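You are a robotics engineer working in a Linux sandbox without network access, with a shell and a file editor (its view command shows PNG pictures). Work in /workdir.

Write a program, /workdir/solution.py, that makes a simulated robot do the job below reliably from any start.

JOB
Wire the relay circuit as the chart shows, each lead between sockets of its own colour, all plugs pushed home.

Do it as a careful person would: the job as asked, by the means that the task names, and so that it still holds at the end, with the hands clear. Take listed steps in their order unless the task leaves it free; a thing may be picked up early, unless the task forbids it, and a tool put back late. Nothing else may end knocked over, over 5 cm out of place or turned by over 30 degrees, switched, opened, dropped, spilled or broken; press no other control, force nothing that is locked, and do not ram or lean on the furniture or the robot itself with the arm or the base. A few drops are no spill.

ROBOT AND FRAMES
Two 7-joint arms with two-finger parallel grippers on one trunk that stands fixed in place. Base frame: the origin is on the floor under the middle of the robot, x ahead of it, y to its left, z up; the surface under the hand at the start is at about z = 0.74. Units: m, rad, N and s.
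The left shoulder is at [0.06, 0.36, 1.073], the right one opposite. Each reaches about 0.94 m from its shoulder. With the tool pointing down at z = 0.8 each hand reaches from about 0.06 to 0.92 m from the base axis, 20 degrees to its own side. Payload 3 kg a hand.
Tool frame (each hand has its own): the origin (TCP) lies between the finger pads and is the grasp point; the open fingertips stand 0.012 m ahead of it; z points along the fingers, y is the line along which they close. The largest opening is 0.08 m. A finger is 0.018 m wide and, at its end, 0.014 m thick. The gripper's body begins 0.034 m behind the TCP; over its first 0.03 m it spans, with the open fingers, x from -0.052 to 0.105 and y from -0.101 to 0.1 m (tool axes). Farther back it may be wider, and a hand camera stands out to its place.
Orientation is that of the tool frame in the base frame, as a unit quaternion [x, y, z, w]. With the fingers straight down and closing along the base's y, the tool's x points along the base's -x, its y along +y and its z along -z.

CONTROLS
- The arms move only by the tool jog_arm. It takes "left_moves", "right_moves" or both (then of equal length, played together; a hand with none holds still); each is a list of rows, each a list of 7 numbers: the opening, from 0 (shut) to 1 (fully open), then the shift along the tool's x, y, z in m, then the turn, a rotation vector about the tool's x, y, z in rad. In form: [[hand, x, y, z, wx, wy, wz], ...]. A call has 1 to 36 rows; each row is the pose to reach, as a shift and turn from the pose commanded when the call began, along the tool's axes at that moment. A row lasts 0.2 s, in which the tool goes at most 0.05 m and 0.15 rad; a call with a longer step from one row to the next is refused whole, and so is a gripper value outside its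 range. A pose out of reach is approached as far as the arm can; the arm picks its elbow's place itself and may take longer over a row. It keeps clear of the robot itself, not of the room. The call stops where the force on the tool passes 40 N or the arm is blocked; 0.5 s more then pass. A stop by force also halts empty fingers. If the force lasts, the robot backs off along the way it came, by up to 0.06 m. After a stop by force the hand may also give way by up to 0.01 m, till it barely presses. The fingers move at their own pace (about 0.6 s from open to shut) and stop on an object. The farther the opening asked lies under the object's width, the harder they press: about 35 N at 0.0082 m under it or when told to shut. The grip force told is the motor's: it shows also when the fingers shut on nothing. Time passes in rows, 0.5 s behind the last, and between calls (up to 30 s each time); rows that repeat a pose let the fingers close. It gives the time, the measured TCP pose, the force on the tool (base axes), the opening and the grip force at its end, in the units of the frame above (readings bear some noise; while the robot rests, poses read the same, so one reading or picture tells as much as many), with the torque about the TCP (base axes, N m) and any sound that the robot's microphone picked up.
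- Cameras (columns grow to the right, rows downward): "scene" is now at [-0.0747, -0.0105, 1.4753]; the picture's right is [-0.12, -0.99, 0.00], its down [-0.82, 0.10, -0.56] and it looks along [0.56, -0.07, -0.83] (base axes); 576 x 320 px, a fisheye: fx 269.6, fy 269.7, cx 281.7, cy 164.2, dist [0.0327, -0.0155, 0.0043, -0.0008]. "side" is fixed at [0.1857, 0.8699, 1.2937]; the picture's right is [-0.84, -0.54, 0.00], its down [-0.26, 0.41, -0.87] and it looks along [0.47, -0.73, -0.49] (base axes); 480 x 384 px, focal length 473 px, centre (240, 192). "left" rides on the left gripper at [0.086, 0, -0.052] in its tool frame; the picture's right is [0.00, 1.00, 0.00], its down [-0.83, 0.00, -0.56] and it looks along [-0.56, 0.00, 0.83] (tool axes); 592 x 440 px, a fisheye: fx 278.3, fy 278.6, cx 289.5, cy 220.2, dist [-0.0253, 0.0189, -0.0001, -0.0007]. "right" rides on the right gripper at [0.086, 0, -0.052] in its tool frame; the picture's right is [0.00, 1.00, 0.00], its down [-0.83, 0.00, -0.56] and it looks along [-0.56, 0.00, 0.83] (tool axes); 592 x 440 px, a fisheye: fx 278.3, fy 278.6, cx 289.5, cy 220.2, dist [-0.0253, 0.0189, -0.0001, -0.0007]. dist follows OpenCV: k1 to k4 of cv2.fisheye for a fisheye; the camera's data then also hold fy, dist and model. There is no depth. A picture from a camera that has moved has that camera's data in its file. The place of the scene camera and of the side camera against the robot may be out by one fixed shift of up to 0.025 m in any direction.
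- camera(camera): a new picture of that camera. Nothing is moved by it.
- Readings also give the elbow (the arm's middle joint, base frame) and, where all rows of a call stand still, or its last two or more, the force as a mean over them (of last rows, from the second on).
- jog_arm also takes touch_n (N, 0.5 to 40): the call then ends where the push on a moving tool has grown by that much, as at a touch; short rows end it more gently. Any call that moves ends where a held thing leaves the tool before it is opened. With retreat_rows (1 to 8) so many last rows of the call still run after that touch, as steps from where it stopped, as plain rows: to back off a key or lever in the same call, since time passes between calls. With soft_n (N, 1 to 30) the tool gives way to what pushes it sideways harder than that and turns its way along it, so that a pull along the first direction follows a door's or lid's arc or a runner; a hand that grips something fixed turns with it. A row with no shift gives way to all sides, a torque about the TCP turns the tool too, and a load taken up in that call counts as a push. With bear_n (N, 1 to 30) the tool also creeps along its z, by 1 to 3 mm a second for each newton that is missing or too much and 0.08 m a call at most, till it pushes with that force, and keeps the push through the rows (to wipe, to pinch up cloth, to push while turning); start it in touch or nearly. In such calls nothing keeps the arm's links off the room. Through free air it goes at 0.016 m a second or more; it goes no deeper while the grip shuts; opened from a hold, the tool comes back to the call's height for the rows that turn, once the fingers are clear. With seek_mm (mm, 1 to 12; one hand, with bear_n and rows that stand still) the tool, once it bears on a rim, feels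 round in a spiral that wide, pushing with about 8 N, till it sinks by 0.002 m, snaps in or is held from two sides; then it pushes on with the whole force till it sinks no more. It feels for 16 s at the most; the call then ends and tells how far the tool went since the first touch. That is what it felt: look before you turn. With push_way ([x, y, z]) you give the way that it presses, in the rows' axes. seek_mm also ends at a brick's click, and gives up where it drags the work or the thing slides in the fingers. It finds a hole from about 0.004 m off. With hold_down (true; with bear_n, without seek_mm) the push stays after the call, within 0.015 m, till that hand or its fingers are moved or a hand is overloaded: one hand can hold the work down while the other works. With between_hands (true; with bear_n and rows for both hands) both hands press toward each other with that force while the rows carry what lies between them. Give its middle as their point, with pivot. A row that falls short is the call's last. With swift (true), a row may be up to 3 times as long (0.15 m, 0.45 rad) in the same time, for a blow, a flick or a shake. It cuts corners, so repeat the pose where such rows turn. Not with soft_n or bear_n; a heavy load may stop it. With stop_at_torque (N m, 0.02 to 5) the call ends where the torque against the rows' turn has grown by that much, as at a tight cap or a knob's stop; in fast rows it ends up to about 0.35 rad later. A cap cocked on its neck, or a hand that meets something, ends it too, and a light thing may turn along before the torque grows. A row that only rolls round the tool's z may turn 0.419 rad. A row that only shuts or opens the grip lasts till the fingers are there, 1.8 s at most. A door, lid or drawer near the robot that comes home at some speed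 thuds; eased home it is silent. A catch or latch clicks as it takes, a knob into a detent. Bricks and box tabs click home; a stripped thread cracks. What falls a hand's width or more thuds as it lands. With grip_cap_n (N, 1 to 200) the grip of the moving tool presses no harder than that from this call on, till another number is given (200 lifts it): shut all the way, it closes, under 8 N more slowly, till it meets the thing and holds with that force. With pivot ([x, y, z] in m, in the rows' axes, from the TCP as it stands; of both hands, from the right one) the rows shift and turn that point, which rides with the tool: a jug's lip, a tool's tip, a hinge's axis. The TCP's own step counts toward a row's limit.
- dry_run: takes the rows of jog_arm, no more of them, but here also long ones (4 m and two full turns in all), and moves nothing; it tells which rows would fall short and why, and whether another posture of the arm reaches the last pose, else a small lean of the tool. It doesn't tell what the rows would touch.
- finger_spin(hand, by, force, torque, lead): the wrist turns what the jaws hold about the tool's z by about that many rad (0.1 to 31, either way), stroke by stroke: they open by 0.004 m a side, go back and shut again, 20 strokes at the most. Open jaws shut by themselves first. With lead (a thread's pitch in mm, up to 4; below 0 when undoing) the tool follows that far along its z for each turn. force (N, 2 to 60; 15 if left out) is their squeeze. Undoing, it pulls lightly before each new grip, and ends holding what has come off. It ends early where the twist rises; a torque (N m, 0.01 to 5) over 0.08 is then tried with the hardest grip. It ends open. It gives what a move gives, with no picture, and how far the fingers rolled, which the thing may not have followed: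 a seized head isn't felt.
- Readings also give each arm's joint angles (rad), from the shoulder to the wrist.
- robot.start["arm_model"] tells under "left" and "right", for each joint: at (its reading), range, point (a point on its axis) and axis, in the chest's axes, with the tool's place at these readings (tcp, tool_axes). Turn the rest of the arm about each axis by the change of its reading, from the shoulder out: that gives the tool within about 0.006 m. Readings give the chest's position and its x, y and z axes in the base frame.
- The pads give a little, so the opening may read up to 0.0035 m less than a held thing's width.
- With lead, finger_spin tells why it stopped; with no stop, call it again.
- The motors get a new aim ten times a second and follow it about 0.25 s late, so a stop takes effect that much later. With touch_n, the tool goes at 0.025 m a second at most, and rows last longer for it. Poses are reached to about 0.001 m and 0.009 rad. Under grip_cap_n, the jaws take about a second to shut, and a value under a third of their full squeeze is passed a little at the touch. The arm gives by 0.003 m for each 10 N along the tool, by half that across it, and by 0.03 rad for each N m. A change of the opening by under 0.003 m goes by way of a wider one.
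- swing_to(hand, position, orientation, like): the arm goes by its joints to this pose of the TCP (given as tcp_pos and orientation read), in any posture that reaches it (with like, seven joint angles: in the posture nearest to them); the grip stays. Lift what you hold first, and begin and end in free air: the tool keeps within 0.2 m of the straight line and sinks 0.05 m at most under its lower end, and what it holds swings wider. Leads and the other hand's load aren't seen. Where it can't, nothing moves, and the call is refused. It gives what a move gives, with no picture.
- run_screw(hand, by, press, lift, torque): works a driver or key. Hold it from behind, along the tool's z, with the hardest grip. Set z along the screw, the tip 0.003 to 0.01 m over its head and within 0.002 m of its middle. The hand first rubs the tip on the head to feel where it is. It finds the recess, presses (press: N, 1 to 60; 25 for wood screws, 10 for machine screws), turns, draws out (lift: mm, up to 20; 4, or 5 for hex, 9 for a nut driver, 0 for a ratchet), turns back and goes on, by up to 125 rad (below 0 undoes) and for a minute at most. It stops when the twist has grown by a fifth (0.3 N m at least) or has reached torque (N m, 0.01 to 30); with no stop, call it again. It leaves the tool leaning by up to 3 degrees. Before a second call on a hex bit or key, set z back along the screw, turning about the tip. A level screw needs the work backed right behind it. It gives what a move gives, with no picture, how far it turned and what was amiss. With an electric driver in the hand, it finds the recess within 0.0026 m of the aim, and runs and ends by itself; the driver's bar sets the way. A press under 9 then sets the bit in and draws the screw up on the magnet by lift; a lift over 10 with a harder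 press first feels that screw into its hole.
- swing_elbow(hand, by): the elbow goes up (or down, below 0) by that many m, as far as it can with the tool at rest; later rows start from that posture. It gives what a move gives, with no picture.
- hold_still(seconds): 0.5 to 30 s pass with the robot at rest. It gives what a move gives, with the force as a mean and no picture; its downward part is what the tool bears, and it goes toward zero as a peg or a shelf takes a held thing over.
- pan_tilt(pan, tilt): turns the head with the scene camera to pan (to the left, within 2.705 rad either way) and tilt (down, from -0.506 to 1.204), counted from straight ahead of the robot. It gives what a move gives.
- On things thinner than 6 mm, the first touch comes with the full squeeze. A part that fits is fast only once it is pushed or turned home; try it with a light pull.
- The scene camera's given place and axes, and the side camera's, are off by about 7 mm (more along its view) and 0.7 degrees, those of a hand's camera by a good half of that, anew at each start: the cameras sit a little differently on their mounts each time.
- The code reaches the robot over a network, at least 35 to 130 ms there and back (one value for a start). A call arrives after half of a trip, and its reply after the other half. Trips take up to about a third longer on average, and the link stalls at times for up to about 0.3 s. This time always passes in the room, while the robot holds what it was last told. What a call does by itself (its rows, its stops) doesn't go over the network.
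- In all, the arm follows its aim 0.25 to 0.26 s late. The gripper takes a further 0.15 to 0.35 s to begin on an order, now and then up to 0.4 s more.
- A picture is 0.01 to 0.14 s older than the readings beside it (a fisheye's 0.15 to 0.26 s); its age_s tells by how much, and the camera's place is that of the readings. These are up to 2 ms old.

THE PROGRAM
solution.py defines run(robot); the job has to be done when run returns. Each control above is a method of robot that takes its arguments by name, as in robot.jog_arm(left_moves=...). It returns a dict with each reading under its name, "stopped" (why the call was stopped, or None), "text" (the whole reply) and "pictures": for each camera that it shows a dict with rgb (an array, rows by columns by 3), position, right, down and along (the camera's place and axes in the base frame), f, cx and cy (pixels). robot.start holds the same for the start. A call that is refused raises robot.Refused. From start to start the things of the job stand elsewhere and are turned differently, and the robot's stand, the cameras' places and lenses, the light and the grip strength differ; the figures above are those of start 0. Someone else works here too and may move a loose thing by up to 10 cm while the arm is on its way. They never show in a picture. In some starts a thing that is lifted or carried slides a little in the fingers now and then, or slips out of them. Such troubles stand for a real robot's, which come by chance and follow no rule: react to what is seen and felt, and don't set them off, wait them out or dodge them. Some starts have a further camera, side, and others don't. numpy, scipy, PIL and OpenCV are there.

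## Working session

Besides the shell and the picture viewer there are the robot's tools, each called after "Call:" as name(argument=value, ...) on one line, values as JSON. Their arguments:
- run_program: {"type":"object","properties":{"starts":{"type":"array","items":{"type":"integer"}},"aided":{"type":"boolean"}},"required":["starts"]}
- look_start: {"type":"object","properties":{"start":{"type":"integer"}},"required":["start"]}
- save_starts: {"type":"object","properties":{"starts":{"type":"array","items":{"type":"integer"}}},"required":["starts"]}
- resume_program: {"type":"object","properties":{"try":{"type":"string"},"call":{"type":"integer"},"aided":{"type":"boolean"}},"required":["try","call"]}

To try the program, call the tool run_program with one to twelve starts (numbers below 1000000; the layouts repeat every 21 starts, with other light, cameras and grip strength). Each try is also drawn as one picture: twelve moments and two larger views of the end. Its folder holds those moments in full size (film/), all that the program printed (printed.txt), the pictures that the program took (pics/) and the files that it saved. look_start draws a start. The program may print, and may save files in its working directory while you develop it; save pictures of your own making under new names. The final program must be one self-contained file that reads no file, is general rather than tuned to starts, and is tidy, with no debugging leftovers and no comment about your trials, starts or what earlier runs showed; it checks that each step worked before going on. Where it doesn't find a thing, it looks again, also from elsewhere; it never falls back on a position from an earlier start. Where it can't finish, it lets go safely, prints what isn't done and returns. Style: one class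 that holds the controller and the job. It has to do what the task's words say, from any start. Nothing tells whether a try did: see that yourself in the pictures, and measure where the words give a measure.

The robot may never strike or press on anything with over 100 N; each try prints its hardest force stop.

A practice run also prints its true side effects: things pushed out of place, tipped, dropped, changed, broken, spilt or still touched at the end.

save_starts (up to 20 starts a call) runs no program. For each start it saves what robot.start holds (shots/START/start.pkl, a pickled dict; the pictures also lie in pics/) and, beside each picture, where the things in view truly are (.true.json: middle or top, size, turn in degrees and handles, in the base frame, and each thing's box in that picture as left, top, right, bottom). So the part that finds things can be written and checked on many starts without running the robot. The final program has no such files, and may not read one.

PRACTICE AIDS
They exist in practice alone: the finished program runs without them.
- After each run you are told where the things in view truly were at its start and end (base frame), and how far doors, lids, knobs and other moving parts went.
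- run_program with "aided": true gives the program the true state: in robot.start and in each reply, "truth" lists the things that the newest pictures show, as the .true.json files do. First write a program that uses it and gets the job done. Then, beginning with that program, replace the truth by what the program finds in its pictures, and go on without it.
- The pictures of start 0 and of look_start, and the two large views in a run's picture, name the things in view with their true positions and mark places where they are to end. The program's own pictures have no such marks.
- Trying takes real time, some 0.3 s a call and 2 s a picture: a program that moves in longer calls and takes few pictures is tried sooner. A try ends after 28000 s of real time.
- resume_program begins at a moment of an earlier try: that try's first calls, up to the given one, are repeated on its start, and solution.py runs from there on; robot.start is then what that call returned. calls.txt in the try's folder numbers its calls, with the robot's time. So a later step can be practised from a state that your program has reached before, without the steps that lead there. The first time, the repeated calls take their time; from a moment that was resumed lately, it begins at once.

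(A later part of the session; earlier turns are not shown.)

```bash
cd /workdir; ls runs; cut -c1-700 runs/008_start9/printed.txt | grep -v -E "^(left_|right_|chest|head)"; for r in runs/009_start14 runs/010_start16; do grep -v -E "^(left_|right_|chest|head|\{)" $r/printed.txt | cut -c1-250 | grep -v -E "shot|jog_a"; done
```

```text
003_start0
004_start0
005_start0
006_start0
007_start0
008_start14
008_start16
008_start9
   [1] jog_a t=2.1 real 2/2 L6 [0.4681, 0.2436, 1.0479] F[-0.57, 0.56, -0.33] op80.0 elb[0.06, 0.35, 1.4] R6 [0.4685, -0.4159, 1.0494] F[-0.47, -0.17, -0.15] op80.2 elb[0.05, -0.36, 1.4]  
   [2] shot 0 left 
   [3] shot 1 right 
every row is in reach
   [4] jog_a t=5.2 real 2/9 L11 [0.616, 0.009, 0.9409] F[0.64, -0.49, 0.23] op80.0 elb[0.25, 0.28, 1.33]  
[ 0.6157  0.0086  0.9406 -1.0472  0.0995] None
   [5] shot 2 left 
{'stopped': None, 'text': 'every row is in reach', 'every row is in reach': '', 'truth': [{'name': 'red lead', 'centre': [0.767, 0.438, 0.743], 'corners': [[0.676, 0.4, 0.746], [0.698, 0.368, 0.746], [0.843, 0.47, 0.742], [0.824, 0.496, 0.742]], 'top_z': 0.746}, {'name': 'red plug', 'centre': [0.655, 0.385, 0.746], 'size': [0.013, 0.013, 0.056], 'yaw': 124.0, 'tilt': 90, 'foot_top_z': [0.74, 0.753]}, {'name': 'red plug', 'centre': [0.676, 0.354, 0.746], 'size': [0.013, 0.013, 0.056], 'yaw': 124.0, 'tilt': 90, 'foot_top_z': [0.74, 0.753]}, {'name': 'yellow lead', 'centre': [0.615, 0.247, 0.743], 'corners': [[0.518, 0.232, 0.746], [0.531, 0.196, 0.746], [0.697, 0.259, 0.742], [0.684, 0.289, 0.
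   [6] jog_a t=8.5 real 2/15 L12 [0.4939, -0.0446, 0.8843] F[-0.19, -0.28, 0.3] op80.0 elb[0.08, 0.12, 1.3]  
[ 0.4942 -0.0439  0.884   0.      0.7103] None
   [7] shot 3 left 
{'stopped': None, 'text': 'every row is in reach', 'every row is in reach': '', 'truth': [{'name': 'red lead', 'centre': [0.767, 0.438, 0.743], 'corners': [[0.676, 0.4, 0.746], [0.698, 0.368, 0.746], [0.843, 0.47, 0.742], [0.824, 0.496, 0.742]], 'top_z': 0.746}, {'name': 'red plug', 'centre': [0.655, 0.385, 0.746], 'size': [0.013, 0.013, 0.056], 'yaw': 124.0, 'tilt': 90, 'foot_top_z': [0.74, 0.753]}, {'name': 'red plug', 'centre': [0.676, 0.354, 0.746], 'size': [0.013, 0.013, 0.056], 'yaw': 124.0, 'tilt': 90, 'foot_top_z': [0.74, 0.753]}, {'name': 'yellow lead', 'centre': [0.615, 0.247, 0.743], 'corners': [[0.518, 0.232, 0.746], [0.531, 0.196, 0.746], [0.697, 0.259, 0.742], [0.684, 0.289, 0.
   [8] jog_a t=11.0 real 2/19 L8 [0.6118, -0.0432, 0.9381] F[0.05, -0.09, 0.05] op80.0 elb[0.24, 0.2, 1.3]  
[ 0.6114 -0.0442  0.9382  0.     -0.0052] None
   [9] shot 4 left 
every row is in reach
   [10] jog_a t=13.5 real 2/24 L8 [0.5712, -0.0954, 0.9342] F[-0.08, 0.21, -0.05] op80.0 elb[0.19, 0.16, 1.3]  
[ 0.5716 -0.0969  0.9339  0.6109  0.274 ] None
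   [11] shot 5 left 
every row is in reach
   [12] jog_a t=16.7 real 2/29 L12 [0.6151, -0.02, 0.9888] F[-0.05, 0.28, 0.3] op80.0 elb[0.25, 0.22, 1.3]  
[ 0.6143 -0.02    0.9886 -0.5236 -0.1623] None
   [13] shot 6 left 
   [14] jog_a t=19.1 real 2/34 L7 [0.4701, 0.2439, 1.0498] F[-0.4, -0.6, 0.4] op80.0 elb[0.07, 0.38, 1.4]  
every row is in reach
   [15] jog_a t=22.0 real 2/37 R11 [0.615, -0.1783, 0.9413] F[0.44, 0.69, -0.71] op80.2 elb[0.21, -0.32, 1.36]  
[ 0.6152 -0.1785  0.9406  1.0472  0.0995] None
   [16] shot 7 right 
{'stopped': None, 'text': 'every row is in reach', 'every row is in reach': '', 'truth': [{'name': 'red lead', 'centre': [0.767, 0.438, 0.743], 'corners': [[0.676, 0.4, 0.746], [0.698, 0.368, 0.746], [0.843, 0.47, 0.742], [0.824, 0.496, 0.742]], 'top_z': 0.746}, {'name': 'red plug', 'centre': [0.655, 0.385, 0.746], 'size': [0.013, 0.013, 0.056], 'yaw': 124.0, 'tilt': 90, 'foot_top_z': [0.74, 0.753]}, {'name': 'red plug', 'centre': [0.676, 0.354, 0.746], 'size': [0.013, 0.013, 0.056], 'yaw': 124.0, 'tilt': 90, 'foot_top_z': [0.74, 0.753]}, {'name': 'yellow lead', 'centre': [0.615, 0.247, 0.743], 'corners': [[0.518, 0.232, 0.746], [0.531, 0.196, 0.746], [0.697, 0.259, 0.742], [0.684, 0.289, 0.
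   [17] jog_a t=25.4 real 3/43 R12 [0.4926, -0.1199, 0.8847] F[0.16, -0.3, 0.46] op80.2 elb[0.13, -0.18, 1.33]  
[ 0.4931 -0.1202  0.884   0.      0.7103] None
   [18] shot 8 right 
{'stopped': None, 'text': 'every row is in reach', 'every row is in reach': '', 'truth': [{'name': 'red lead', 'centre': [0.767, 0.438, 0.743], 'corners': [[0.676, 0.4, 0.746], [0.698, 0.368, 0.746], [0.843, 0.47, 0.742], [0.824, 0.496, 0.742]], 'top_z': 0.746}, {'name': 'red plug', 'centre': [0.655, 0.385, 0.746], 'size': [0.013, 0.013, 0.056], 'yaw': 124.0, 'tilt': 90, 'foot_top_z': [0.74, 0.753]}, {'name': 'red plug', 'centre': [0.676, 0.354, 0.746], 'size': [0.013, 0.013, 0.056], 'yaw': 124.0, 'tilt': 90, 'foot_top_z': [0.74, 0.753]}, {'name': 'yellow lead', 'centre': [0.615, 0.247, 0.743], 'corners': [[0.518, 0.232, 0.746], [0.531, 0.196, 0.746], [0.697, 0.259, 0.742], [0.684, 0.289, 0.
   [19] jog_a t=27.8 real 2/49 R8 [0.6023, -0.1195, 0.9399] F[0.07, 0.28, -0.06] op80.2 elb[0.16, -0.17, 1.31]  
[ 0.6022 -0.1202  0.9382  0.     -0.0052] None
   [20] shot 9 right 
every row is in reach
   [21] jog_a t=30.2 real 2/55 R8 [0.5663, -0.0651, 0.9339] F[0.08, 0.24, 0.04] op80.2 elb[0.08, -0.11, 1.28]  
[ 0.5669 -0.0651  0.9339 -0.6109  0.274 ] None
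   [22] shot 10 right 
every row is in reach
   [23] jog_a t=33.5 real 2/61 R12 [0.609, -0.1391, 0.9892] F[0.0, -0.01, -0.04] op80.2 elb[0.18, -0.19, 1.32]  
[ 0.6094 -0.1397  0.9886  0.5236 -0.1623] None
   [24] shot 11 right 
   [25] jog_a t=35.9 real 2/67 R8 [0.4701, -0.4177, 1.0491] F[-0.3, -0.7, 1.0] op80.2 elb[0.08, -0.24, 1.37]  
0.2259339818008428 [ 0.6463 -0.0793  0.739 ] -0.005640097997807103 {'left': array([ 0.0031, -0.0021,  0.0025,  0.0019, -0.0006,  0.0034]), 'right': array([-0.0011, -0.0006, -0.0094, -0.0022,  0.0036,  0.005 ])}
{'stopped': None, 'text': 'left hand would fall short: row 1 (row 1: the arm is stretched; short by 0.169 m and 0.192 rad; no clear posture reaches the last pose from here)', 'left hand would fall short': 'row 1 (row 1: the arm is stretched; short by 0.169 m and 0.192 rad; no clear posture reaches the last pose from here)', 'truth': [{'name': 'red lead', 'centre': [0.767, 0.438, 0.743], 'corners': [[0.676, 0.4, 0.746], [0.698, 0.368, 0.746], [0.843, 0.47, 0.742], [0.824, 0.496, 0.742]], 'top_z': 0.746}, {'name': 'red plug', 'centre': [0.655, 0.385, 0.746], 'size': [0.013, 0.013, 0.056], 'yaw': 124.0, 'tilt': 90, 'foot_top_z': [0.74, 0.753]}, {'name': 'red plug', 'centre': [0.676, 0.354, 0.74
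{'stopped': None, 'text': 'every row is in reach', 'every row is in reach': '', 'truth': [{'name': 'red lead', 'centre': [0.767, 0.438, 0.743], 'corners': [[0.676, 0.4, 0.746], [0.698, 0.368, 0.746], [0.843, 0.47, 0.742], [0.824, 0.496, 0.742]], 'top_z': 0.746}, {'name': 'red plug', 'centre': [0.655, 0.385, 0.746], 'size': [0.013, 0.013, 0.056], 'yaw': 124.0, 'tilt': 90, 'foot_top_z': [0.74, 0.753]}, {'name': 'red plug', 'centre': [0.676, 0.354, 0.746], 'size': [0.013, 0.013, 0.056], 'yaw': 124.0, 'tilt': 90, 'foot_top_z': [0.74, 0.753]}, {'name': 'yellow lead', 'centre': [0.615, 0.247, 0.743], 'corners': [[0.518, 0.232, 0.746], [0.531, 0.196, 0.746], [0.697, 0.259, 0.742], [0.684, 0.289, 0.
{'stopped': None, 'text': 'left hand would fall short: row 1 (row 1: joint 4 at its end (1 is at the shoulder); short by 0.155 m and 0.07 rad; no clear posture reaches the last pose from here)', 'left hand would fall short': 'row 1 (row 1: joint 4 at its end (1 is at the shoulder); short by 0.155 m and 0.07 rad; no clear posture reaches the last pose from here)', 'truth': [{'name': 'red lead', 'centre': [0.767, 0.438, 0.743], 'corners': [[0.676, 0.4, 0.746], [0.698, 0.368, 0.746], [0.843, 0.47, 0.742], [0.824, 0.496, 0.742]], 'top_z': 0.746}, {'name': 'red plug', 'centre': [0.655, 0.385, 0.746], 'size': [0.013, 0.013, 0.056], 'yaw': 124.0, 'tilt': 90, 'foot_top_z': [0.74, 0.753]}, {'name': '
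   [26] jog_a t=39.3 real 3/72 L11 [0.8163, 0.2852, 1.0837] F[-0.2, -0.1, -0.2] op80.0 elb[0.37, 0.33, 1.18]   left hand out of reach, approached as far as the arm can:row 9 (row 9: the arm is stretched; short by 0.048 m and 0.017 rad)
None
time: 39.3
left hand out of reach, approached as far as the arm can: row 9 (row 9: the arm is stretched; short by 0.048 m and 0.017 rad)
left joints allow a turn about the tool's z of: [3.665, -2.094]grep: runs/009_start14/printed.txt: No such file or directory
grep: runs/010_start16/printed.txt: No such file or directory
```

```bash
cd /workdir && ls && ls runs src && cat mk.sh && cat src/a_head.py
```

```text
__pycache__
a1.py
a2.py
a3.py
boards.pkl
e1.py
e2.py
e3.py
e4.py
e5.py
e6.py
geo.py
lib0.py
mk.sh
mont.py
per0.py
pics
pr.sh
runs
shots
solution.py
src
start0
sv.py
v
runs:
003_start0
004_start0
005_start0
006_start0
007_start0
008_start14
008_start16
008_start9

src:
a_head.py
b_motion.py
dev.py
cat src/a_head.py src/b_motion.py $(ls src/c_*.py 2>/dev/null) src/dev.py $1 > solution.py; python3 -m py_compile solution.py; date
"""Wires the relay trainer with its six banana leads.

A lead is lifted by one plug and laid out in front of the board with its pins toward the
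robot. Each plug is then gripped with the hand leaning back by 45 degrees, so that it points
down when the hand leans forward by as much. Both hand cameras measure how it sits in the
fingers before it is set on its socket and pushed home.

A hand pose is [x, y, z, yaw, tilt] in the base frame: yaw turns about the vertical, and a
positive tilt leans the fingertips away from the hand camera's side. A plug's pose is the
middle of its body's front face and the direction of its pin.
"""
import itertools

import cv2
import numpy as np
from scipy import ndimage
from scipy.optimize import least_squares
from scipy.spatial import cKDTree
from scipy.spatial.transform import Rotation

RED, YELLOW, BLUE = range(3)
COLOUR_NAMES = ("red", "yellow", "blue")
SIDE = {"left": 1, "right": -1}
OTHER = {"left": "right", "right": "left"}
UP = np.array([0.0, 0.0, 1.0])

# The board's frame has its origin on the bench under the middle of the sockets, x toward the
# chart and y toward the sensor module.
SOCKETS = {
    "SENSOR IN": (0.025, 0.1425, RED),
    "SUPPLY 24V a": (0.025, 0.0685, RED),
    "SUPPLY 24V b": (0.025, 0.0265, RED),
    "RELAY A1": (0.025, -0.0265, YELLOW),
    "RELAY 11": (0.025, -0.0685, RED),
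    "VALVE Y+": (0.025, -0.1425, YELLOW),
    "SENSOR OUT": (-0.025, 0.1425, YELLOW),
    "SUPPLY 0V a": (-0.025, 0.0685, BLUE),
    "SUPPLY 0V b": (-0.025, 0.0265, BLUE),
    "RELAY A2": (-0.025, -0.0265, BLUE),
    "RELAY 14": (-0.025, -0.0685, YELLOW),
    "VALVE Y-": (-0.025, -0.1425, BLUE),
}
# The chart's six connections, ordered so that no plug in the front row stands under the
# gripper while it works on the back row.
WIRING = (
    ("RELAY 11", "SUPPLY 24V b"),
    ("SENSOR IN", "SUPPLY 24V a"),
    ("RELAY A1", "SENSOR OUT"),
    ("VALVE Y+", "RELAY 14"),
    ("SUPPLY 0V b", "VALVE Y-"),
    ("SUPPLY 0V a", "RELAY A2"),
)
BENCH_Z = 0.74
BOARD_TOP = 0.06
RING_RADIUS = 0.008
MODULES = ((-0.057, -0.190, 0.0), (0.098, 0.190, BOARD_TOP))
BASE_PLATE = ((-0.078, -0.193, 0.0), (0.118, 0.193, 0.02))
BENCH = ((-0.42, -0.59, -1.0), (0.40, 0.60, 1.0))
CHART_FOOT, CHART_HALF_WIDTH, CHART_LEAN = 0.145, 0.33, 0.42

PLUG_RADIUS, PLUG_BODY, PIN = 0.0065, 0.030, 0.016
LEAD_DROP, LEAD_OVERHANG = 0.42, 0.075  # where the free plug hangs from a level, held one

# The gripper as boxes in the tool frame.
PALM = ((-0.024, -0.101, -0.10), (0.024, 0.101, -0.034))
HAND_PARTS = (
    PALM,
    ((-0.052, -0.025, -0.09), (-0.024, 0.025, -0.048)),
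    ((0.076, -0.016, -0.083), (0.112, 0.016, -0.048)),
    ((-0.045, -0.045, -0.24), (0.045, 0.045, -0.11)),
)
FINGER_WIDTH, FINGER_THICKNESS, FINGERTIP = 0.018, 0.014, 0.012
CAMERA_PLACE, CAMERA_PITCH = np.array([0.086, 0.0, -0.052]), np.radians(34.3)
FULL_OPENING, PICK_OPENING, RELEASE_OPENING = 0.08, 0.026, 0.022
SLANT = np.radians(45)
GRIP_BACK = 0.021  # from the plug's front face to the TCP, in a slanted grip


def unit(v):
    return v / np.linalg.norm(v, axis=-1, keepdims=True)


def turn(vector):
    return Rotation.from_rotvec(vector).as_matrix()


def heading(yaw):
    return np.array([np.cos(yaw), np.sin(yaw), 0.0])


def wrapped(angle):
    return (angle + np.pi) % (2 * np.pi) - np.pi


def tool_axes(pose):
    return turn(pose[3] * UP) @ turn([0, -pose[4], 0]) @ np.diag([-1.0, 1.0, -1.0])


def raised(pose, by):
    return np.array(pose) + [0, 0, by, 0, 0]


def aimed(target, distance, yaw, pitch):
    """The hand pose from which its camera looks at target, pitch away from straight down."""
    angles = [yaw, pitch - CAMERA_PITCH]
    eye = target - distance * (np.sin(pitch) * heading(yaw) - np.cos(pitch) * UP)
    return np.r_[eye - tool_axes([0, 0, 0, *angles]) @ CAMERA_PLACE, angles]


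def box_points(box, spacing=1.0):
    ticks = [np.linspace(a, b, 2 + int((b - a) / spacing)) for a, b in zip(*box)]
    return np.array(list(itertools.product(*ticks)))


def box_distance(points, box):
    """Signed distance from a box, negative inside."""
    out = np.maximum(box[0] - points, points - box[1])
    return np.linalg.norm(np.maximum(out, 0), axis=-1) + np.minimum(out.max(-1), 0)


def finger_box(side, opening):
    ys = sorted((side * opening / 2, side * (opening / 2 + FINGER_THICKNESS)))
    return (-FINGER_WIDTH / 2, ys[0], PALM[1][2]), (FINGER_WIDTH / 2, ys[1], FINGERTIP)


def project(view, points):
    """Pixels of points in a fisheye view."""
    q = (points - view["eye"]) @ view["axes"]
    radius = np.hypot(q[..., 0], q[..., 1]) + 1e-12
    angle = np.arctan2(radius, q[..., 2])
    bent = angle * np.polyval(view["lens"], angle ** 2)
    return q[..., :2] * (bent / radius)[..., None] * view["focal"] + view["centre"]


def rays(view, pixels):
    """Directions of the rays through pixels of a fisheye view."""
    xy = (pixels - view["centre"]) / view["focal"]
    bent = angle = np.linalg.norm(xy, axis=-1, keepdims=True) + 1e-12
    for _ in range(6):
        angle = bent / np.polyval(view["lens"], angle ** 2)
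    return np.concatenate([xy * np.sin(angle) / bent, np.cos(angle)], -1) @ view["axes"].T


def on_level(view, pixels, z):
    """Where the rays through pixels meet the level z; far away if they don't."""
    ways = rays(view, pixels)
    return view["eye"] + ways * (z - view["eye"][2]) / np.minimum(ways[..., 2:], -1e-3)


def sample(image, pixels):
    return ndimage.map_coordinates(image, [pixels[..., 1], pixels[..., 0]], order=1)


def pixels_of(mask):
    return np.argwhere(mask)[:, ::-1].astype(float)


def colour_maps(rgb):
    """How red, yellow and blue each pixel is, and masks of the three colours."""
    image = rgb.astype(np.float32)
    lit = image[::4, ::4].reshape(-1, 3)
    lit = lit[(lit.min(1) > 35) & (lit.max(1) < 250)]
    image /= np.median(lit / lit.mean(1, keepdims=True), axis=0)
    r, g, b = cv2.split(cv2.GaussianBlur(image, (0, 0), 0.6))
    chroma = np.stack([r - np.maximum(g, b), np.minimum(r, g) - b, b - np.maximum(r, g)])
    strength = chroma / (np.maximum(np.maximum(r, g), b) + 12)
    limit = np.array([0.24, 0.24, 0.17])[:, None, None]
    return chroma, (strength > limit) & (chroma == chroma.max(0))


def plug_match(view, colour, fronts, pins):
    """How well each plug pose agrees with a view, from -1 to 1; hidden parts count as 0."""
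    evidence = (2.0 * view["masks"][colour] - 1) * view["clear"]
    across = unit(np.cross(pins, fronts - view["eye"]))
    body = np.linspace(-0.027, -0.003, 7)
    regions = (
        (0.36, body, (-0.004, 0.0, 0.004)),
        (-0.22, body, (-0.0095, 0.0095)),
        (-0.14, (0.007, 0.011), (-0.004, 0.0, 0.004)),
        (0.16, (-0.033, -0.037, -0.041, -0.045), (0.0,)),
        (-0.12, (-0.037, -0.041), (-0.0062, 0.0062)),
    )
    score = 0
    for weight, along, aside in regions:
        s, t = np.array(list(itertools.product(along, aside))).T[..., None]
        points = fronts[:, None] + s * pins[:, None] + t * across[:, None]
        score = score + weight * sample(evidence, project(view, points)).mean(1)
    return score


def plug_outline(eye, front, pin):
    """Points on the outline of a plug's coloured part as seen from eye, with outward ways."""
    sight = unit(front - PLUG_BODY / 2 * pin - eye)
    across = unit(np.cross(pin, sight))
    onward = unit(np.cross(sight, across))
    bulge = np.cross(across, pin)
    points, outward = [], []
    for side in (across, -across):
        flank = [(s, PLUG_RADIUS) for s in np.linspace(0.002, 0.028, 10)]
        for s, radius in flank + [(0.033, 0.0032), (0.036, 0.0028), (0.039, 0.0024)]:
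            points.append(front - s * pin + radius * side)
            outward.append(side)
        for rim, sign, offsets in ((front, 1, (0.0032, 0.004, 0.0048)),
                                   (front - PLUG_BODY * pin, -1, (0.0048, 0.0054))):
            toward = np.sign(pin @ (rim - eye)) * -np.sign(bulge @ sight) * sign
            for t in offsets:
                points.append(rim + t * side + toward * np.sqrt(PLUG_RADIUS ** 2 - t * t) * bulge)
                outward.append(sign * onward)
    return np.array(points), np.array(outward)


def outline_edges(view, colour, front, pin, reach):
    """For each outline point: the colour edge near it, the edge's normal, and if it was found."""
    points, outward = plug_outline(view["eye"], front, pin)
    steps = np.linspace(-1, 1, 41)
    span = reach + 0.001
    lines = project(view, points[:, None] + span * steps[:, None] * outward[:, None])
    slope = -ndimage.gaussian_filter1d(sample(view["chroma"][colour], lines), 2, order=1)
    best = np.argmax(slope * np.exp(-steps ** 2), axis=1)
    rows = np.arange(len(points))
    peak = slope[rows, best]
    weights = np.clip(slope - 0.6 * peak[:, None], 0, None) * (abs(np.arange(41) - best[:, None]) < 8)
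    edges = (lines * weights[..., None]).sum(1) / (weights.sum(1)[:, None] + 1e-9)
    normals = unit(lines[:, -1] - lines[:, 0])
    mask = view["masks"][colour].astype(np.float32)
    found = ((peak > 0) & (abs(steps[best]) * span < reach)
             & (sample(mask, edges - 1.5 * normals) > 0.5) & (sample(mask, edges + 3.5 * normals) < 0.5)
             & (sample(view["clear"], edges + 2 * normals) > 0.9) & (sample(view["clear"], edges) > 0.9))
    return edges, normals, found


def fit_plug(views, colour, front, pin, normal, leeway):
    """Fits a plug's outline to the views' colour edges.

    The plug lies near the plane with this normal. leeway says how far it may be off along its
    pin, across it, out of the plane (m), and turned in and out of the plane (rad). Returns its
    pose and the number of outline points that fit in each view.
    """
    basis = np.array([pin, np.cross(normal, pin), normal])

    def posed(x):
        x = x * leeway
        swung = unit(pin + x[3:] @ basis[1:])
        return front + x[:3] @ basis + (swung - pin) * PLUG_BODY / 2, swung

    def misses(x, edges):
        return [((project(view, plug_outline(view["eye"], *posed(x))[0]) - at) * normals).sum(1)[found]
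                for view, (at, normals, found) in zip(views, edges)]

    x = np.zeros(5)
    for reach in (0.003, 0.002, 0.0015):
        edges = [outline_edges(view, colour, *posed(x), reach) for view in views]
        x = least_squares(lambda x: np.concatenate(misses(x, edges) + [0.5 * x]), x,
                          loss="soft_l1", f_scale=0.6, max_nfev=12).x
    return *posed(x), [int((abs(miss) < 1.3).sum()) for miss in misses(x, edges)]


def ring_blobs(view, z):
    """Places and colours of the socket-sized patches on the level z."""
    blobs = []
    for colour, mask in enumerate(view["masks"]):
        labels, _ = ndimage.label(ndimage.binary_fill_holes(mask))
        for index, window in enumerate(ndimage.find_objects(labels), 1):
            pixels = pixels_of(labels[window] == index) + (window[1].start, window[0].start)
            if 8 < len(pixels) < 3000:
                patch = on_level(view, pixels, z)[:, :2]
                narrow, wide = 4 * np.sqrt(abs(np.linalg.eigvalsh(np.cov(patch.T))))
                if narrow > 0.009 and wide < 0.024:
                    blobs.append((*patch.mean(0), colour))
    return np.array(blobs).reshape(-1, 3)


def match_sockets(blobs):
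    """The place and yaw of the socket pattern that fits the blobs best, and how many fit."""
    model = np.array(list(SOCKETS.values()))
    pairs = np.argwhere(model[:, None, 2] == blobs[None, :, 2])
    best = (None, 0.0, 0.0)
    for (a, i), (b, j) in itertools.combinations(pairs, 2):
        known, seen = complex(*(model[b] - model[a])[:2]), complex(*(blobs[j] - blobs[i])[:2])
        if abs(known) < 0.08 or abs(abs(known) - abs(seen)) > 0.008:
            continue
        yaw = np.angle(seen / known)
        turned = model[:, :2] @ turn(yaw * UP)[:2, :2].T
        place = blobs[i, :2] - turned[a]
        gaps = np.linalg.norm((turned + place)[:, None] - blobs[None, :, :2], axis=2)
        gaps += model[:, None, 2] != blobs[None, :, 2]
        score = np.clip(1 - (gaps.min(1) / 0.008) ** 2, 0, 1).sum()
        if score > best[2]:
            best = (place, yaw, score)
    return best


def ring_centre(view, colour, guess):
    """The pixel of a socket ring's middle near guess, or None if the ring isn't seen whole."""
    step = 0.0004
    ticks = np.arange(-40, 41) * step
    grid = guess + np.stack([*np.meshgrid(ticks, ticks), np.zeros((81, 81))], -1)
    patch = sample(view["chroma"][colour], project(view, grid))
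    level = np.percentile(patch, 93)
    labels, _ = ndimage.label(ndimage.binary_fill_holes(patch > level / 2))
    if level < 15 or not labels[40, 40]:
        return None
    disc = grid[labels == labels[40, 40]]
    radii = 2 * np.sqrt(abs(np.linalg.eigvalsh(np.cov(disc[:, :2].T))))
    if abs(radii - RING_RADIUS).max() > 0.0009:
        return None
    return project(view, disc.mean(0))
```

```bash
cd /workdir && cat src/b_motion.py src/dev.py e6.py sv.py mont.py; nproc; free -g
```

```text
class Setback(Exception):
    """A step didn't work; the job looks anew and tries again."""


class RelayWirer:
    """The robot's controller and the wiring job."""

    def __init__(self, robot):
        self.robot = robot
        self.readings = dict(robot.start)
        self.commanded = {hand: self.measured(hand) for hand in SIDE}
        self.opening = {hand: FULL_OPENING for hand in SIDE}
        self.mount = {hand: np.zeros(6) for hand in SIDE}
        self.board, self.yaw = None, 0.0
        self.plugged = set()
        self.heard = ""
        self.hand_points = np.vstack([box_points(part, 0.012) for part in HAND_PARTS])

    # ---- Arms ----

    def measured(self, hand):
        """The TCP's position and the tool's axes."""
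        return (np.array(self.readings[f"{hand}_tcp_pos"]),
                Rotation.from_quat(self.readings[f"{hand}_orientation"]).as_matrix())

    def pose(self, hand):
        """The pose that the hand was last told to take."""
        position, axes = self.commanded[hand]
        yaw = np.arctan2(-axes[0, 1], axes[1, 1])
        return np.r_[position, yaw, np.arctan2(axes[:, 2] @ heading(yaw), -axes[2, 2])]

    def holds_plug(self, hand):
        return self.opening[hand] == 0 and 0.0095 < self.readings[f"{hand}_opening"] < 0.0145

    def push(self, hand):
        """The upward force on the tool."""
        return self.readings.get(f"{hand}_mean force", self.readings[f"{hand}_wrist_force"])[2]

    def note(self, reply):
        self.readings = reply
        self.heard += str(reply.get("heard", ""))
        return reply["stopped"]

    def rows(self, hand, poses):
        position, axes = self.commanded[hand]
        return [[self.opening[hand] / FULL_OPENING, *((pose[:3] - position) @ axes).tolist(),
                 *Rotation.from_matrix(axes.T @ tool_axes(pose)).as_rotvec().tolist()] for pose in poses]

    def steps(self, hand, path, step, swing):
        poses = [self.pose(hand)]
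        for goal in path:
            change = np.array(goal) - poses[-1]
            count = max(1, np.linalg.norm(change[:3]) / step, np.linalg.norm(change[3:]) / swing)
            poses += list(np.linspace(poses[-1], goal, int(np.ceil(count)) + 1)[1:])
        return poses[1:]

    def move(self, paths, step=0.045, swing=0.125, rest=0, **options):
        """Moves hands along their paths together. Returns why it stopped short, or None."""
        plans = {hand: self.steps(hand, path, step, swing) for hand, path in paths.items()}
        length = max(map(len, plans.values())) + rest
        plans = {hand: np.array(plan + plan[-1:] * (length - len(plan))) for hand, plan in plans.items()}
        done = 0
        while done < length:
            turned = np.max([np.linalg.norm(plan[done:, 3:] - self.pose(hand)[3:], axis=1)
                             for hand, plan in plans.items()], axis=0)
            count = min(36, max(1, int((np.maximum.accumulate(turned) < 2.0).sum())))
            part = {hand: plan[done:done + count] for hand, plan in plans.items()}
            moves = {f"{hand}_moves": self.rows(hand, poses) for hand, poses in part.items()}
            stopped = self.note(self.robot.jog_arm(**moves, **options))
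            for hand, poses in part.items():
                self.commanded[hand] = (poses[-1, :3], tool_axes(poses[-1]))
            if stopped or "commanded pose" in self.readings["text"]:
                for hand in part:
                    self.commanded[hand] = self.measured(hand)
                return stopped or "out of reach"
            done += count
        return None

    def go(self, hand, *path, **options):
        """Moves one hand through free air."""
        stopped = self.move({hand: path}, **options)
        if stopped:
            raise Setback(f"the {hand} hand didn't get through: {stopped}")

    def grip(self, hand, opening):
        self.opening[hand] = opening
        self.move({hand: [self.pose(hand)]})

    def settle(self, hand, position, tolerance):
        """Works off the level error that the joints' friction leaves."""
        for _ in range(4):
            error = position - self.measured(hand)[0]
            if np.linalg.norm(error[:2]) < tolerance and abs(error[2]) < 0.003:
                return
            self.go(hand, self.pose(hand) + np.r_[0.75 * error, 0, 0])

    # ---- Pictures ----

    def view_of(self, hand, picture):
        left, _, right = np.linalg.svd(np.array([picture[k] for k in ("right", "down", "along")]).T)
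        chroma, masks = colour_maps(picture["rgb"])
        view = dict(hand=hand, told=(np.array(picture["position"]), left @ right),
                    focal=np.array([picture["f"], picture["fy"]]),
                    centre=np.array([picture["cx"], picture["cy"]]),
                    lens=np.r_[picture["dist"][::-1], 1.0], chroma=chroma, masks=masks,
                    clear=np.ones(masks[0].shape, np.float32))
        return self.mounted(view, self.mount[hand])

    @staticmethod
    def mounted(view, mount):
        """The view with its camera shifted and turned on its mount."""
        eye, axes = view["told"]
        return dict(view, eye=eye + axes @ mount[:3], axes=axes @ turn(mount[3:]))

    def look(self, hand):
        reply = self.robot.camera(camera=hand)
        self.note(reply)
        return self.view_of(hand, reply["pictures"][hand])

    # ---- The board ----

    def on_bench(self, x, y, height=0.0):
        """A point given in the board's frame."""
        return self.board + turn(self.yaw * UP) @ [x, y, height]

    def from_board(self, points):
        return (points - self.board) @ turn(self.yaw * UP)

    def socket(self, name):
        return self.on_bench(*SOCKETS[name][:2], BOARD_TOP)

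    def spot_board(self, view):
        """Takes the board's rough place from a view, if the view shows it."""
        place, yaw, score = match_sockets(ring_blobs(view, BENCH_Z + BOARD_TOP))
        if score >= 6:
            self.board, self.yaw = np.r_[place, BENCH_Z], yaw
        return score >= 6

    def calibrate(self, sightings):
        """Fits the board's pose and both cameras' mounts to the sockets seen in several views."""
        model = np.array([(x, y, BOARD_TOP) for x, y, _ in SOCKETS.values()])
        leeway = np.r_[0.05, 0.05, 0.002, 0.1, np.tile(np.repeat([0.005, 0.008], 3), 2)]
        first = np.r_[self.board, self.yaw, np.zeros(12)]

        def misses(x):
            fit = first + x * leeway
            mounts = dict(zip(SIDE, fit[4:].reshape(2, 6)))
            points = fit[:3] + model @ turn(fit[3] * UP).T
            return np.concatenate([(project(self.mounted(view, mounts[view["hand"]]), points[which]) - pixels).ravel()
                                   for view, which, pixels in sightings] + [0.5 * x])

        result = least_squares(misses, np.zeros(16), loss="soft_l1", f_scale=0.5)
        fit = first + result.x * leeway
        self.board, self.yaw = fit[:3], fit[3]
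        self.mount = dict(zip(SIDE, fit[4:].reshape(2, 6)))
        return np.median(abs(result.fun[:-16]))

    def sight_sockets(self, view):
        """The sockets that a view shows whole, as indices and pixels."""
        if not self.spot_board(view):
            return None
        seen = [(index, ring_centre(view, SOCKETS[name][2], self.socket(name)))
                for index, name in enumerate(SOCKETS)]
        seen = [(index, pixel) for index, pixel in seen if pixel is not None]
        return (view, *map(np.array, zip(*seen))) if len(seen) >= 4 else None


import pickle, time
np.set_printoptions(precision=4, suppress=True, linewidth=170)
class Spy:
    def __init__(s, robot):
        s.r=robot; s.start=robot.start; s.Refused=robot.Refused; s.shots=[]; s.tag=''; s.t0=time.time(); s.n=0; s.last=robot.start
    def __getattr__(s, name):
        f=getattr(s.r,name)
        def call(**kw):
            t=time.time(); rep=f(**kw)
            if name!='dry_run': s.last=rep; s.n+=1
            if name=='camera':
                c=kw['camera']; d=dict(rep['pictures'][c]); d['cam']=c; d['tag']=s.tag; d['truth']=rep.get('truth')
                d['rep']={k:v for k,v in rep.items() if k not in('pictures','truth','text')}
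                w=getattr(s,'w',None)
                if w is not None: d['state']=dict(board=w.board,yaw=w.yaw,mount=dict(w.mount),plugged=set(w.plugged),opening=dict(w.opening))
                s.shots.append(d); print('   [%d] shot %d %s %s'%(s.n,len(s.shots)-1,c,s.tag))
            elif name!='dry_run':
                hs=[h for h in SIDE if h+'_moves' in kw or kw.get('hand')==h]
                print('   [%d] %s t=%.1f real %.0f/%.0f'%(s.n,name[:5],rep['time'],time.time()-t,time.time()-s.t0),*['%s%d %s F%s op%.1f elb%s'%(h[0].upper(),len(kw.get(h+'_moves',[])),rep[h+'_tcp_pos'],rep.get(h+'_mean force',rep[h+'_wrist_force']),rep[h+'_opening']*1000,np.round(rep[h+'_elbow'],2).tolist()) for h in hs],(rep['stopped'] or '')[:110],rep.get('heard',''),
                      *[k+':'+str(v) for k,v in rep.items() if not k.startswith(('left_','right_','chest','head','stopped','left joints','right joints')) and k not in('text','time','truth','pictures','heard')])
            return rep
        return call
    def save(s): pickle.dump(s.shots,open('shots.pkl','wb'))
def run(robot):
    robot=Spy(robot); w=RelayWirer(robot); robot.w=w
    for h in SIDE:
        if w.spot_board(w.view_of(h,robot.start['pictures'][h])): break
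    home={h:np.r_[0.47,w.board[1]+SIDE[h]*0.33,1.05,0,-0.2] for h in SIDE}
    w.move({h:[home[h]] for h in SIDE},rest=2)
    for h in SIDE: w.look(h)
    sights=[]
    for h in SIDE:
        s=SIDE[h]
        for yaw,pitch,dist in[(-60*s,40,0.24),(0,75,0.26),(0,34,0.23),(35*s,50,0.25),(-30*s,25,0.28)]:
            pose=aimed(w.on_bench(0,0.04*s,BOARD_TOP),dist,np.radians(yaw),np.radians(pitch))
            r=robot.dry_run(**{h+'_moves':w.rows(h,[pose])}); print({k:v for k,v in r.items() if k!='pictures'} if yaw==0 else r['text'])
            print(pose,w.move({h:[pose]},rest=2)); sights.append(w.sight_sockets(w.look(h)))
        w.move({h:[home[h]]})
    print(w.calibrate([s for s in sights if s]),w.board,w.yaw,w.mount)
    for pose in([0.9,0.3,0.9,0,-0.7],[0.5,0.3,0.9,2.5,0],[0.2,0.36,0.76,0,0]):
        print({k:v for k,v in robot.dry_run(left_moves=w.rows('left',[np.array(pose)])).items() if k!='pictures'})
    print(w.move({'left':[np.array([0.95,0.3,1.1,0,0])]})); print(w.readings['text'])
    robot.save()
import sys,pickle
from mont import *
S=pickle.load(open(sys.argv[1]+'/shots.pkl','rb'))
idx=eval(sys.argv[2]) if len(sys.argv)>2 else range(len(S))
cols=int(sys.argv[3]) if len(sys.argv)>3 else 3
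sc=float(sys.argv[4]) if len(sys.argv)>4 else 1
ims=[]
for i in idx:
    s=S[i]; im=np.ascontiguousarray(s['rgb'][:,:,::-1])
    if s['cam'] in('left','right'): im=cv2.rotate(im,cv2.ROTATE_180)
    ims.append(cv2.resize(im,None,fx=sc,fy=sc,interpolation=cv2.INTER_AREA if sc<1 else cv2.INTER_CUBIC))
mont(ims,cols,'v/a.png',[f"{i} {S[i]['cam']} {S[i]['tag']}" for i in idx])
import sys, cv2, numpy as np
def mont(ims, cols, out, labels=None):
    h=max(i.shape[0] for i in ims); w=max(i.shape[1] for i in ims)
    rows=(len(ims)+cols-1)//cols
    M=np.zeros((rows*h,cols*w,3),np.uint8)
    for k,i in enumerate(ims):
        if i.ndim==2: i=cv2.cvtColor(i,cv2.COLOR_GRAY2BGR)
        r,c=divmod(k,cols); M[r*h:r*h+i.shape[0],c*w:c*w+i.shape[1]]=i
        if labels: cv2.putText(M,str(labels[k]),(c*w+3,r*h+16),cv2.FONT_HERSHEY_SIMPLEX,0.55,(0,255,0),2)
    cv2.imwrite(out,M)
2
               total        used        free      shared  buff/cache   available
Mem:               3           0           3           0           0           3
Swap:              0           0           0
```

```bash
cd /workdir && for s in 9 14 16; do echo == $s; grep -v '^   \[' runs/008_start$s/printed.txt | cut -c1-260 | tail -12; done; python3 sv.py runs/008_start14 "range(12)" 4 0.75
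```

```text
== 9
right_tcp_pos: [0.4699, -0.4177, 1.0493]
right_orientation: [0.0, 0.995, 0.0, -0.099]
right_wrist_force: [-0.1, 0.4, 0.1]
right_torque: [0.01, 0.04, -0.03]
right_opening: 0.0802
right_grasp_force: 0.0
right_joint angles: [1.953, 0.487, -2.168, 2.368, 0.353, 1.285, -0.45]
right_elbow: [0.0847, -0.238, 1.373]
left joints allow a turn about the tool's z of: [3.665, -2.094]
chest position: [0.0, 0.0001, 1.0728]
chest axes: [[1.0, 0.0, 0.0], [0.0, 1.0, 0.0], [0.0, 0.0, 1.0]]
head pan, tilt: [-0.072, 0.639]
== 14
right_tcp_pos: [0.4706, -0.3061, 1.0493]
right_orientation: [-0.002, 0.995, 0.001, -0.101]
right_wrist_force: [0.0, -0.3, 0.1]
right_torque: [0.01, -0.04, -0.03]
right_opening: 0.08
right_grasp_force: 0.2
right_joint angles: [0.586, -0.288, -0.443, 2.379, -0.091, 1.227, 0.208]
right_elbow: [0.0655, -0.4008, 1.3958]
left joints allow a turn about the tool's z of: [3.665, -2.094]
chest position: [-0.0001, -0.0, 1.0729]
chest axes: [[1.0, 0.0, 0.0001], [0.0, 1.0, 0.0001], [-0.0001, -0.0001, 1.0]]
head pan, tilt: [0.072, 0.852]
== 16
right_tcp_pos: [0.4695, -0.2547, 1.0494]
right_orientation: [0.001, 0.995, -0.001, -0.099]
right_wrist_force: [-0.1, 0.0, -0.3]
right_torque: [0.02, -0.01, -0.03]
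right_opening: 0.08
right_grasp_force: 0.2
right_joint angles: [0.604, -0.255, -0.353, 2.36, -0.038, 1.215, 0.288]
right_elbow: [0.0693, -0.3872, 1.3976]
left joints allow a turn about the tool's z of: [3.491, -2.094]
chest position: [0.0, -0.0, 1.0727]
chest axes: [[1.0, 0.0, 0.0], [0.0, 1.0, 0.0], [0.0, 0.0, 1.0]]
head pan, tilt: [-0.267, 1.03]
```

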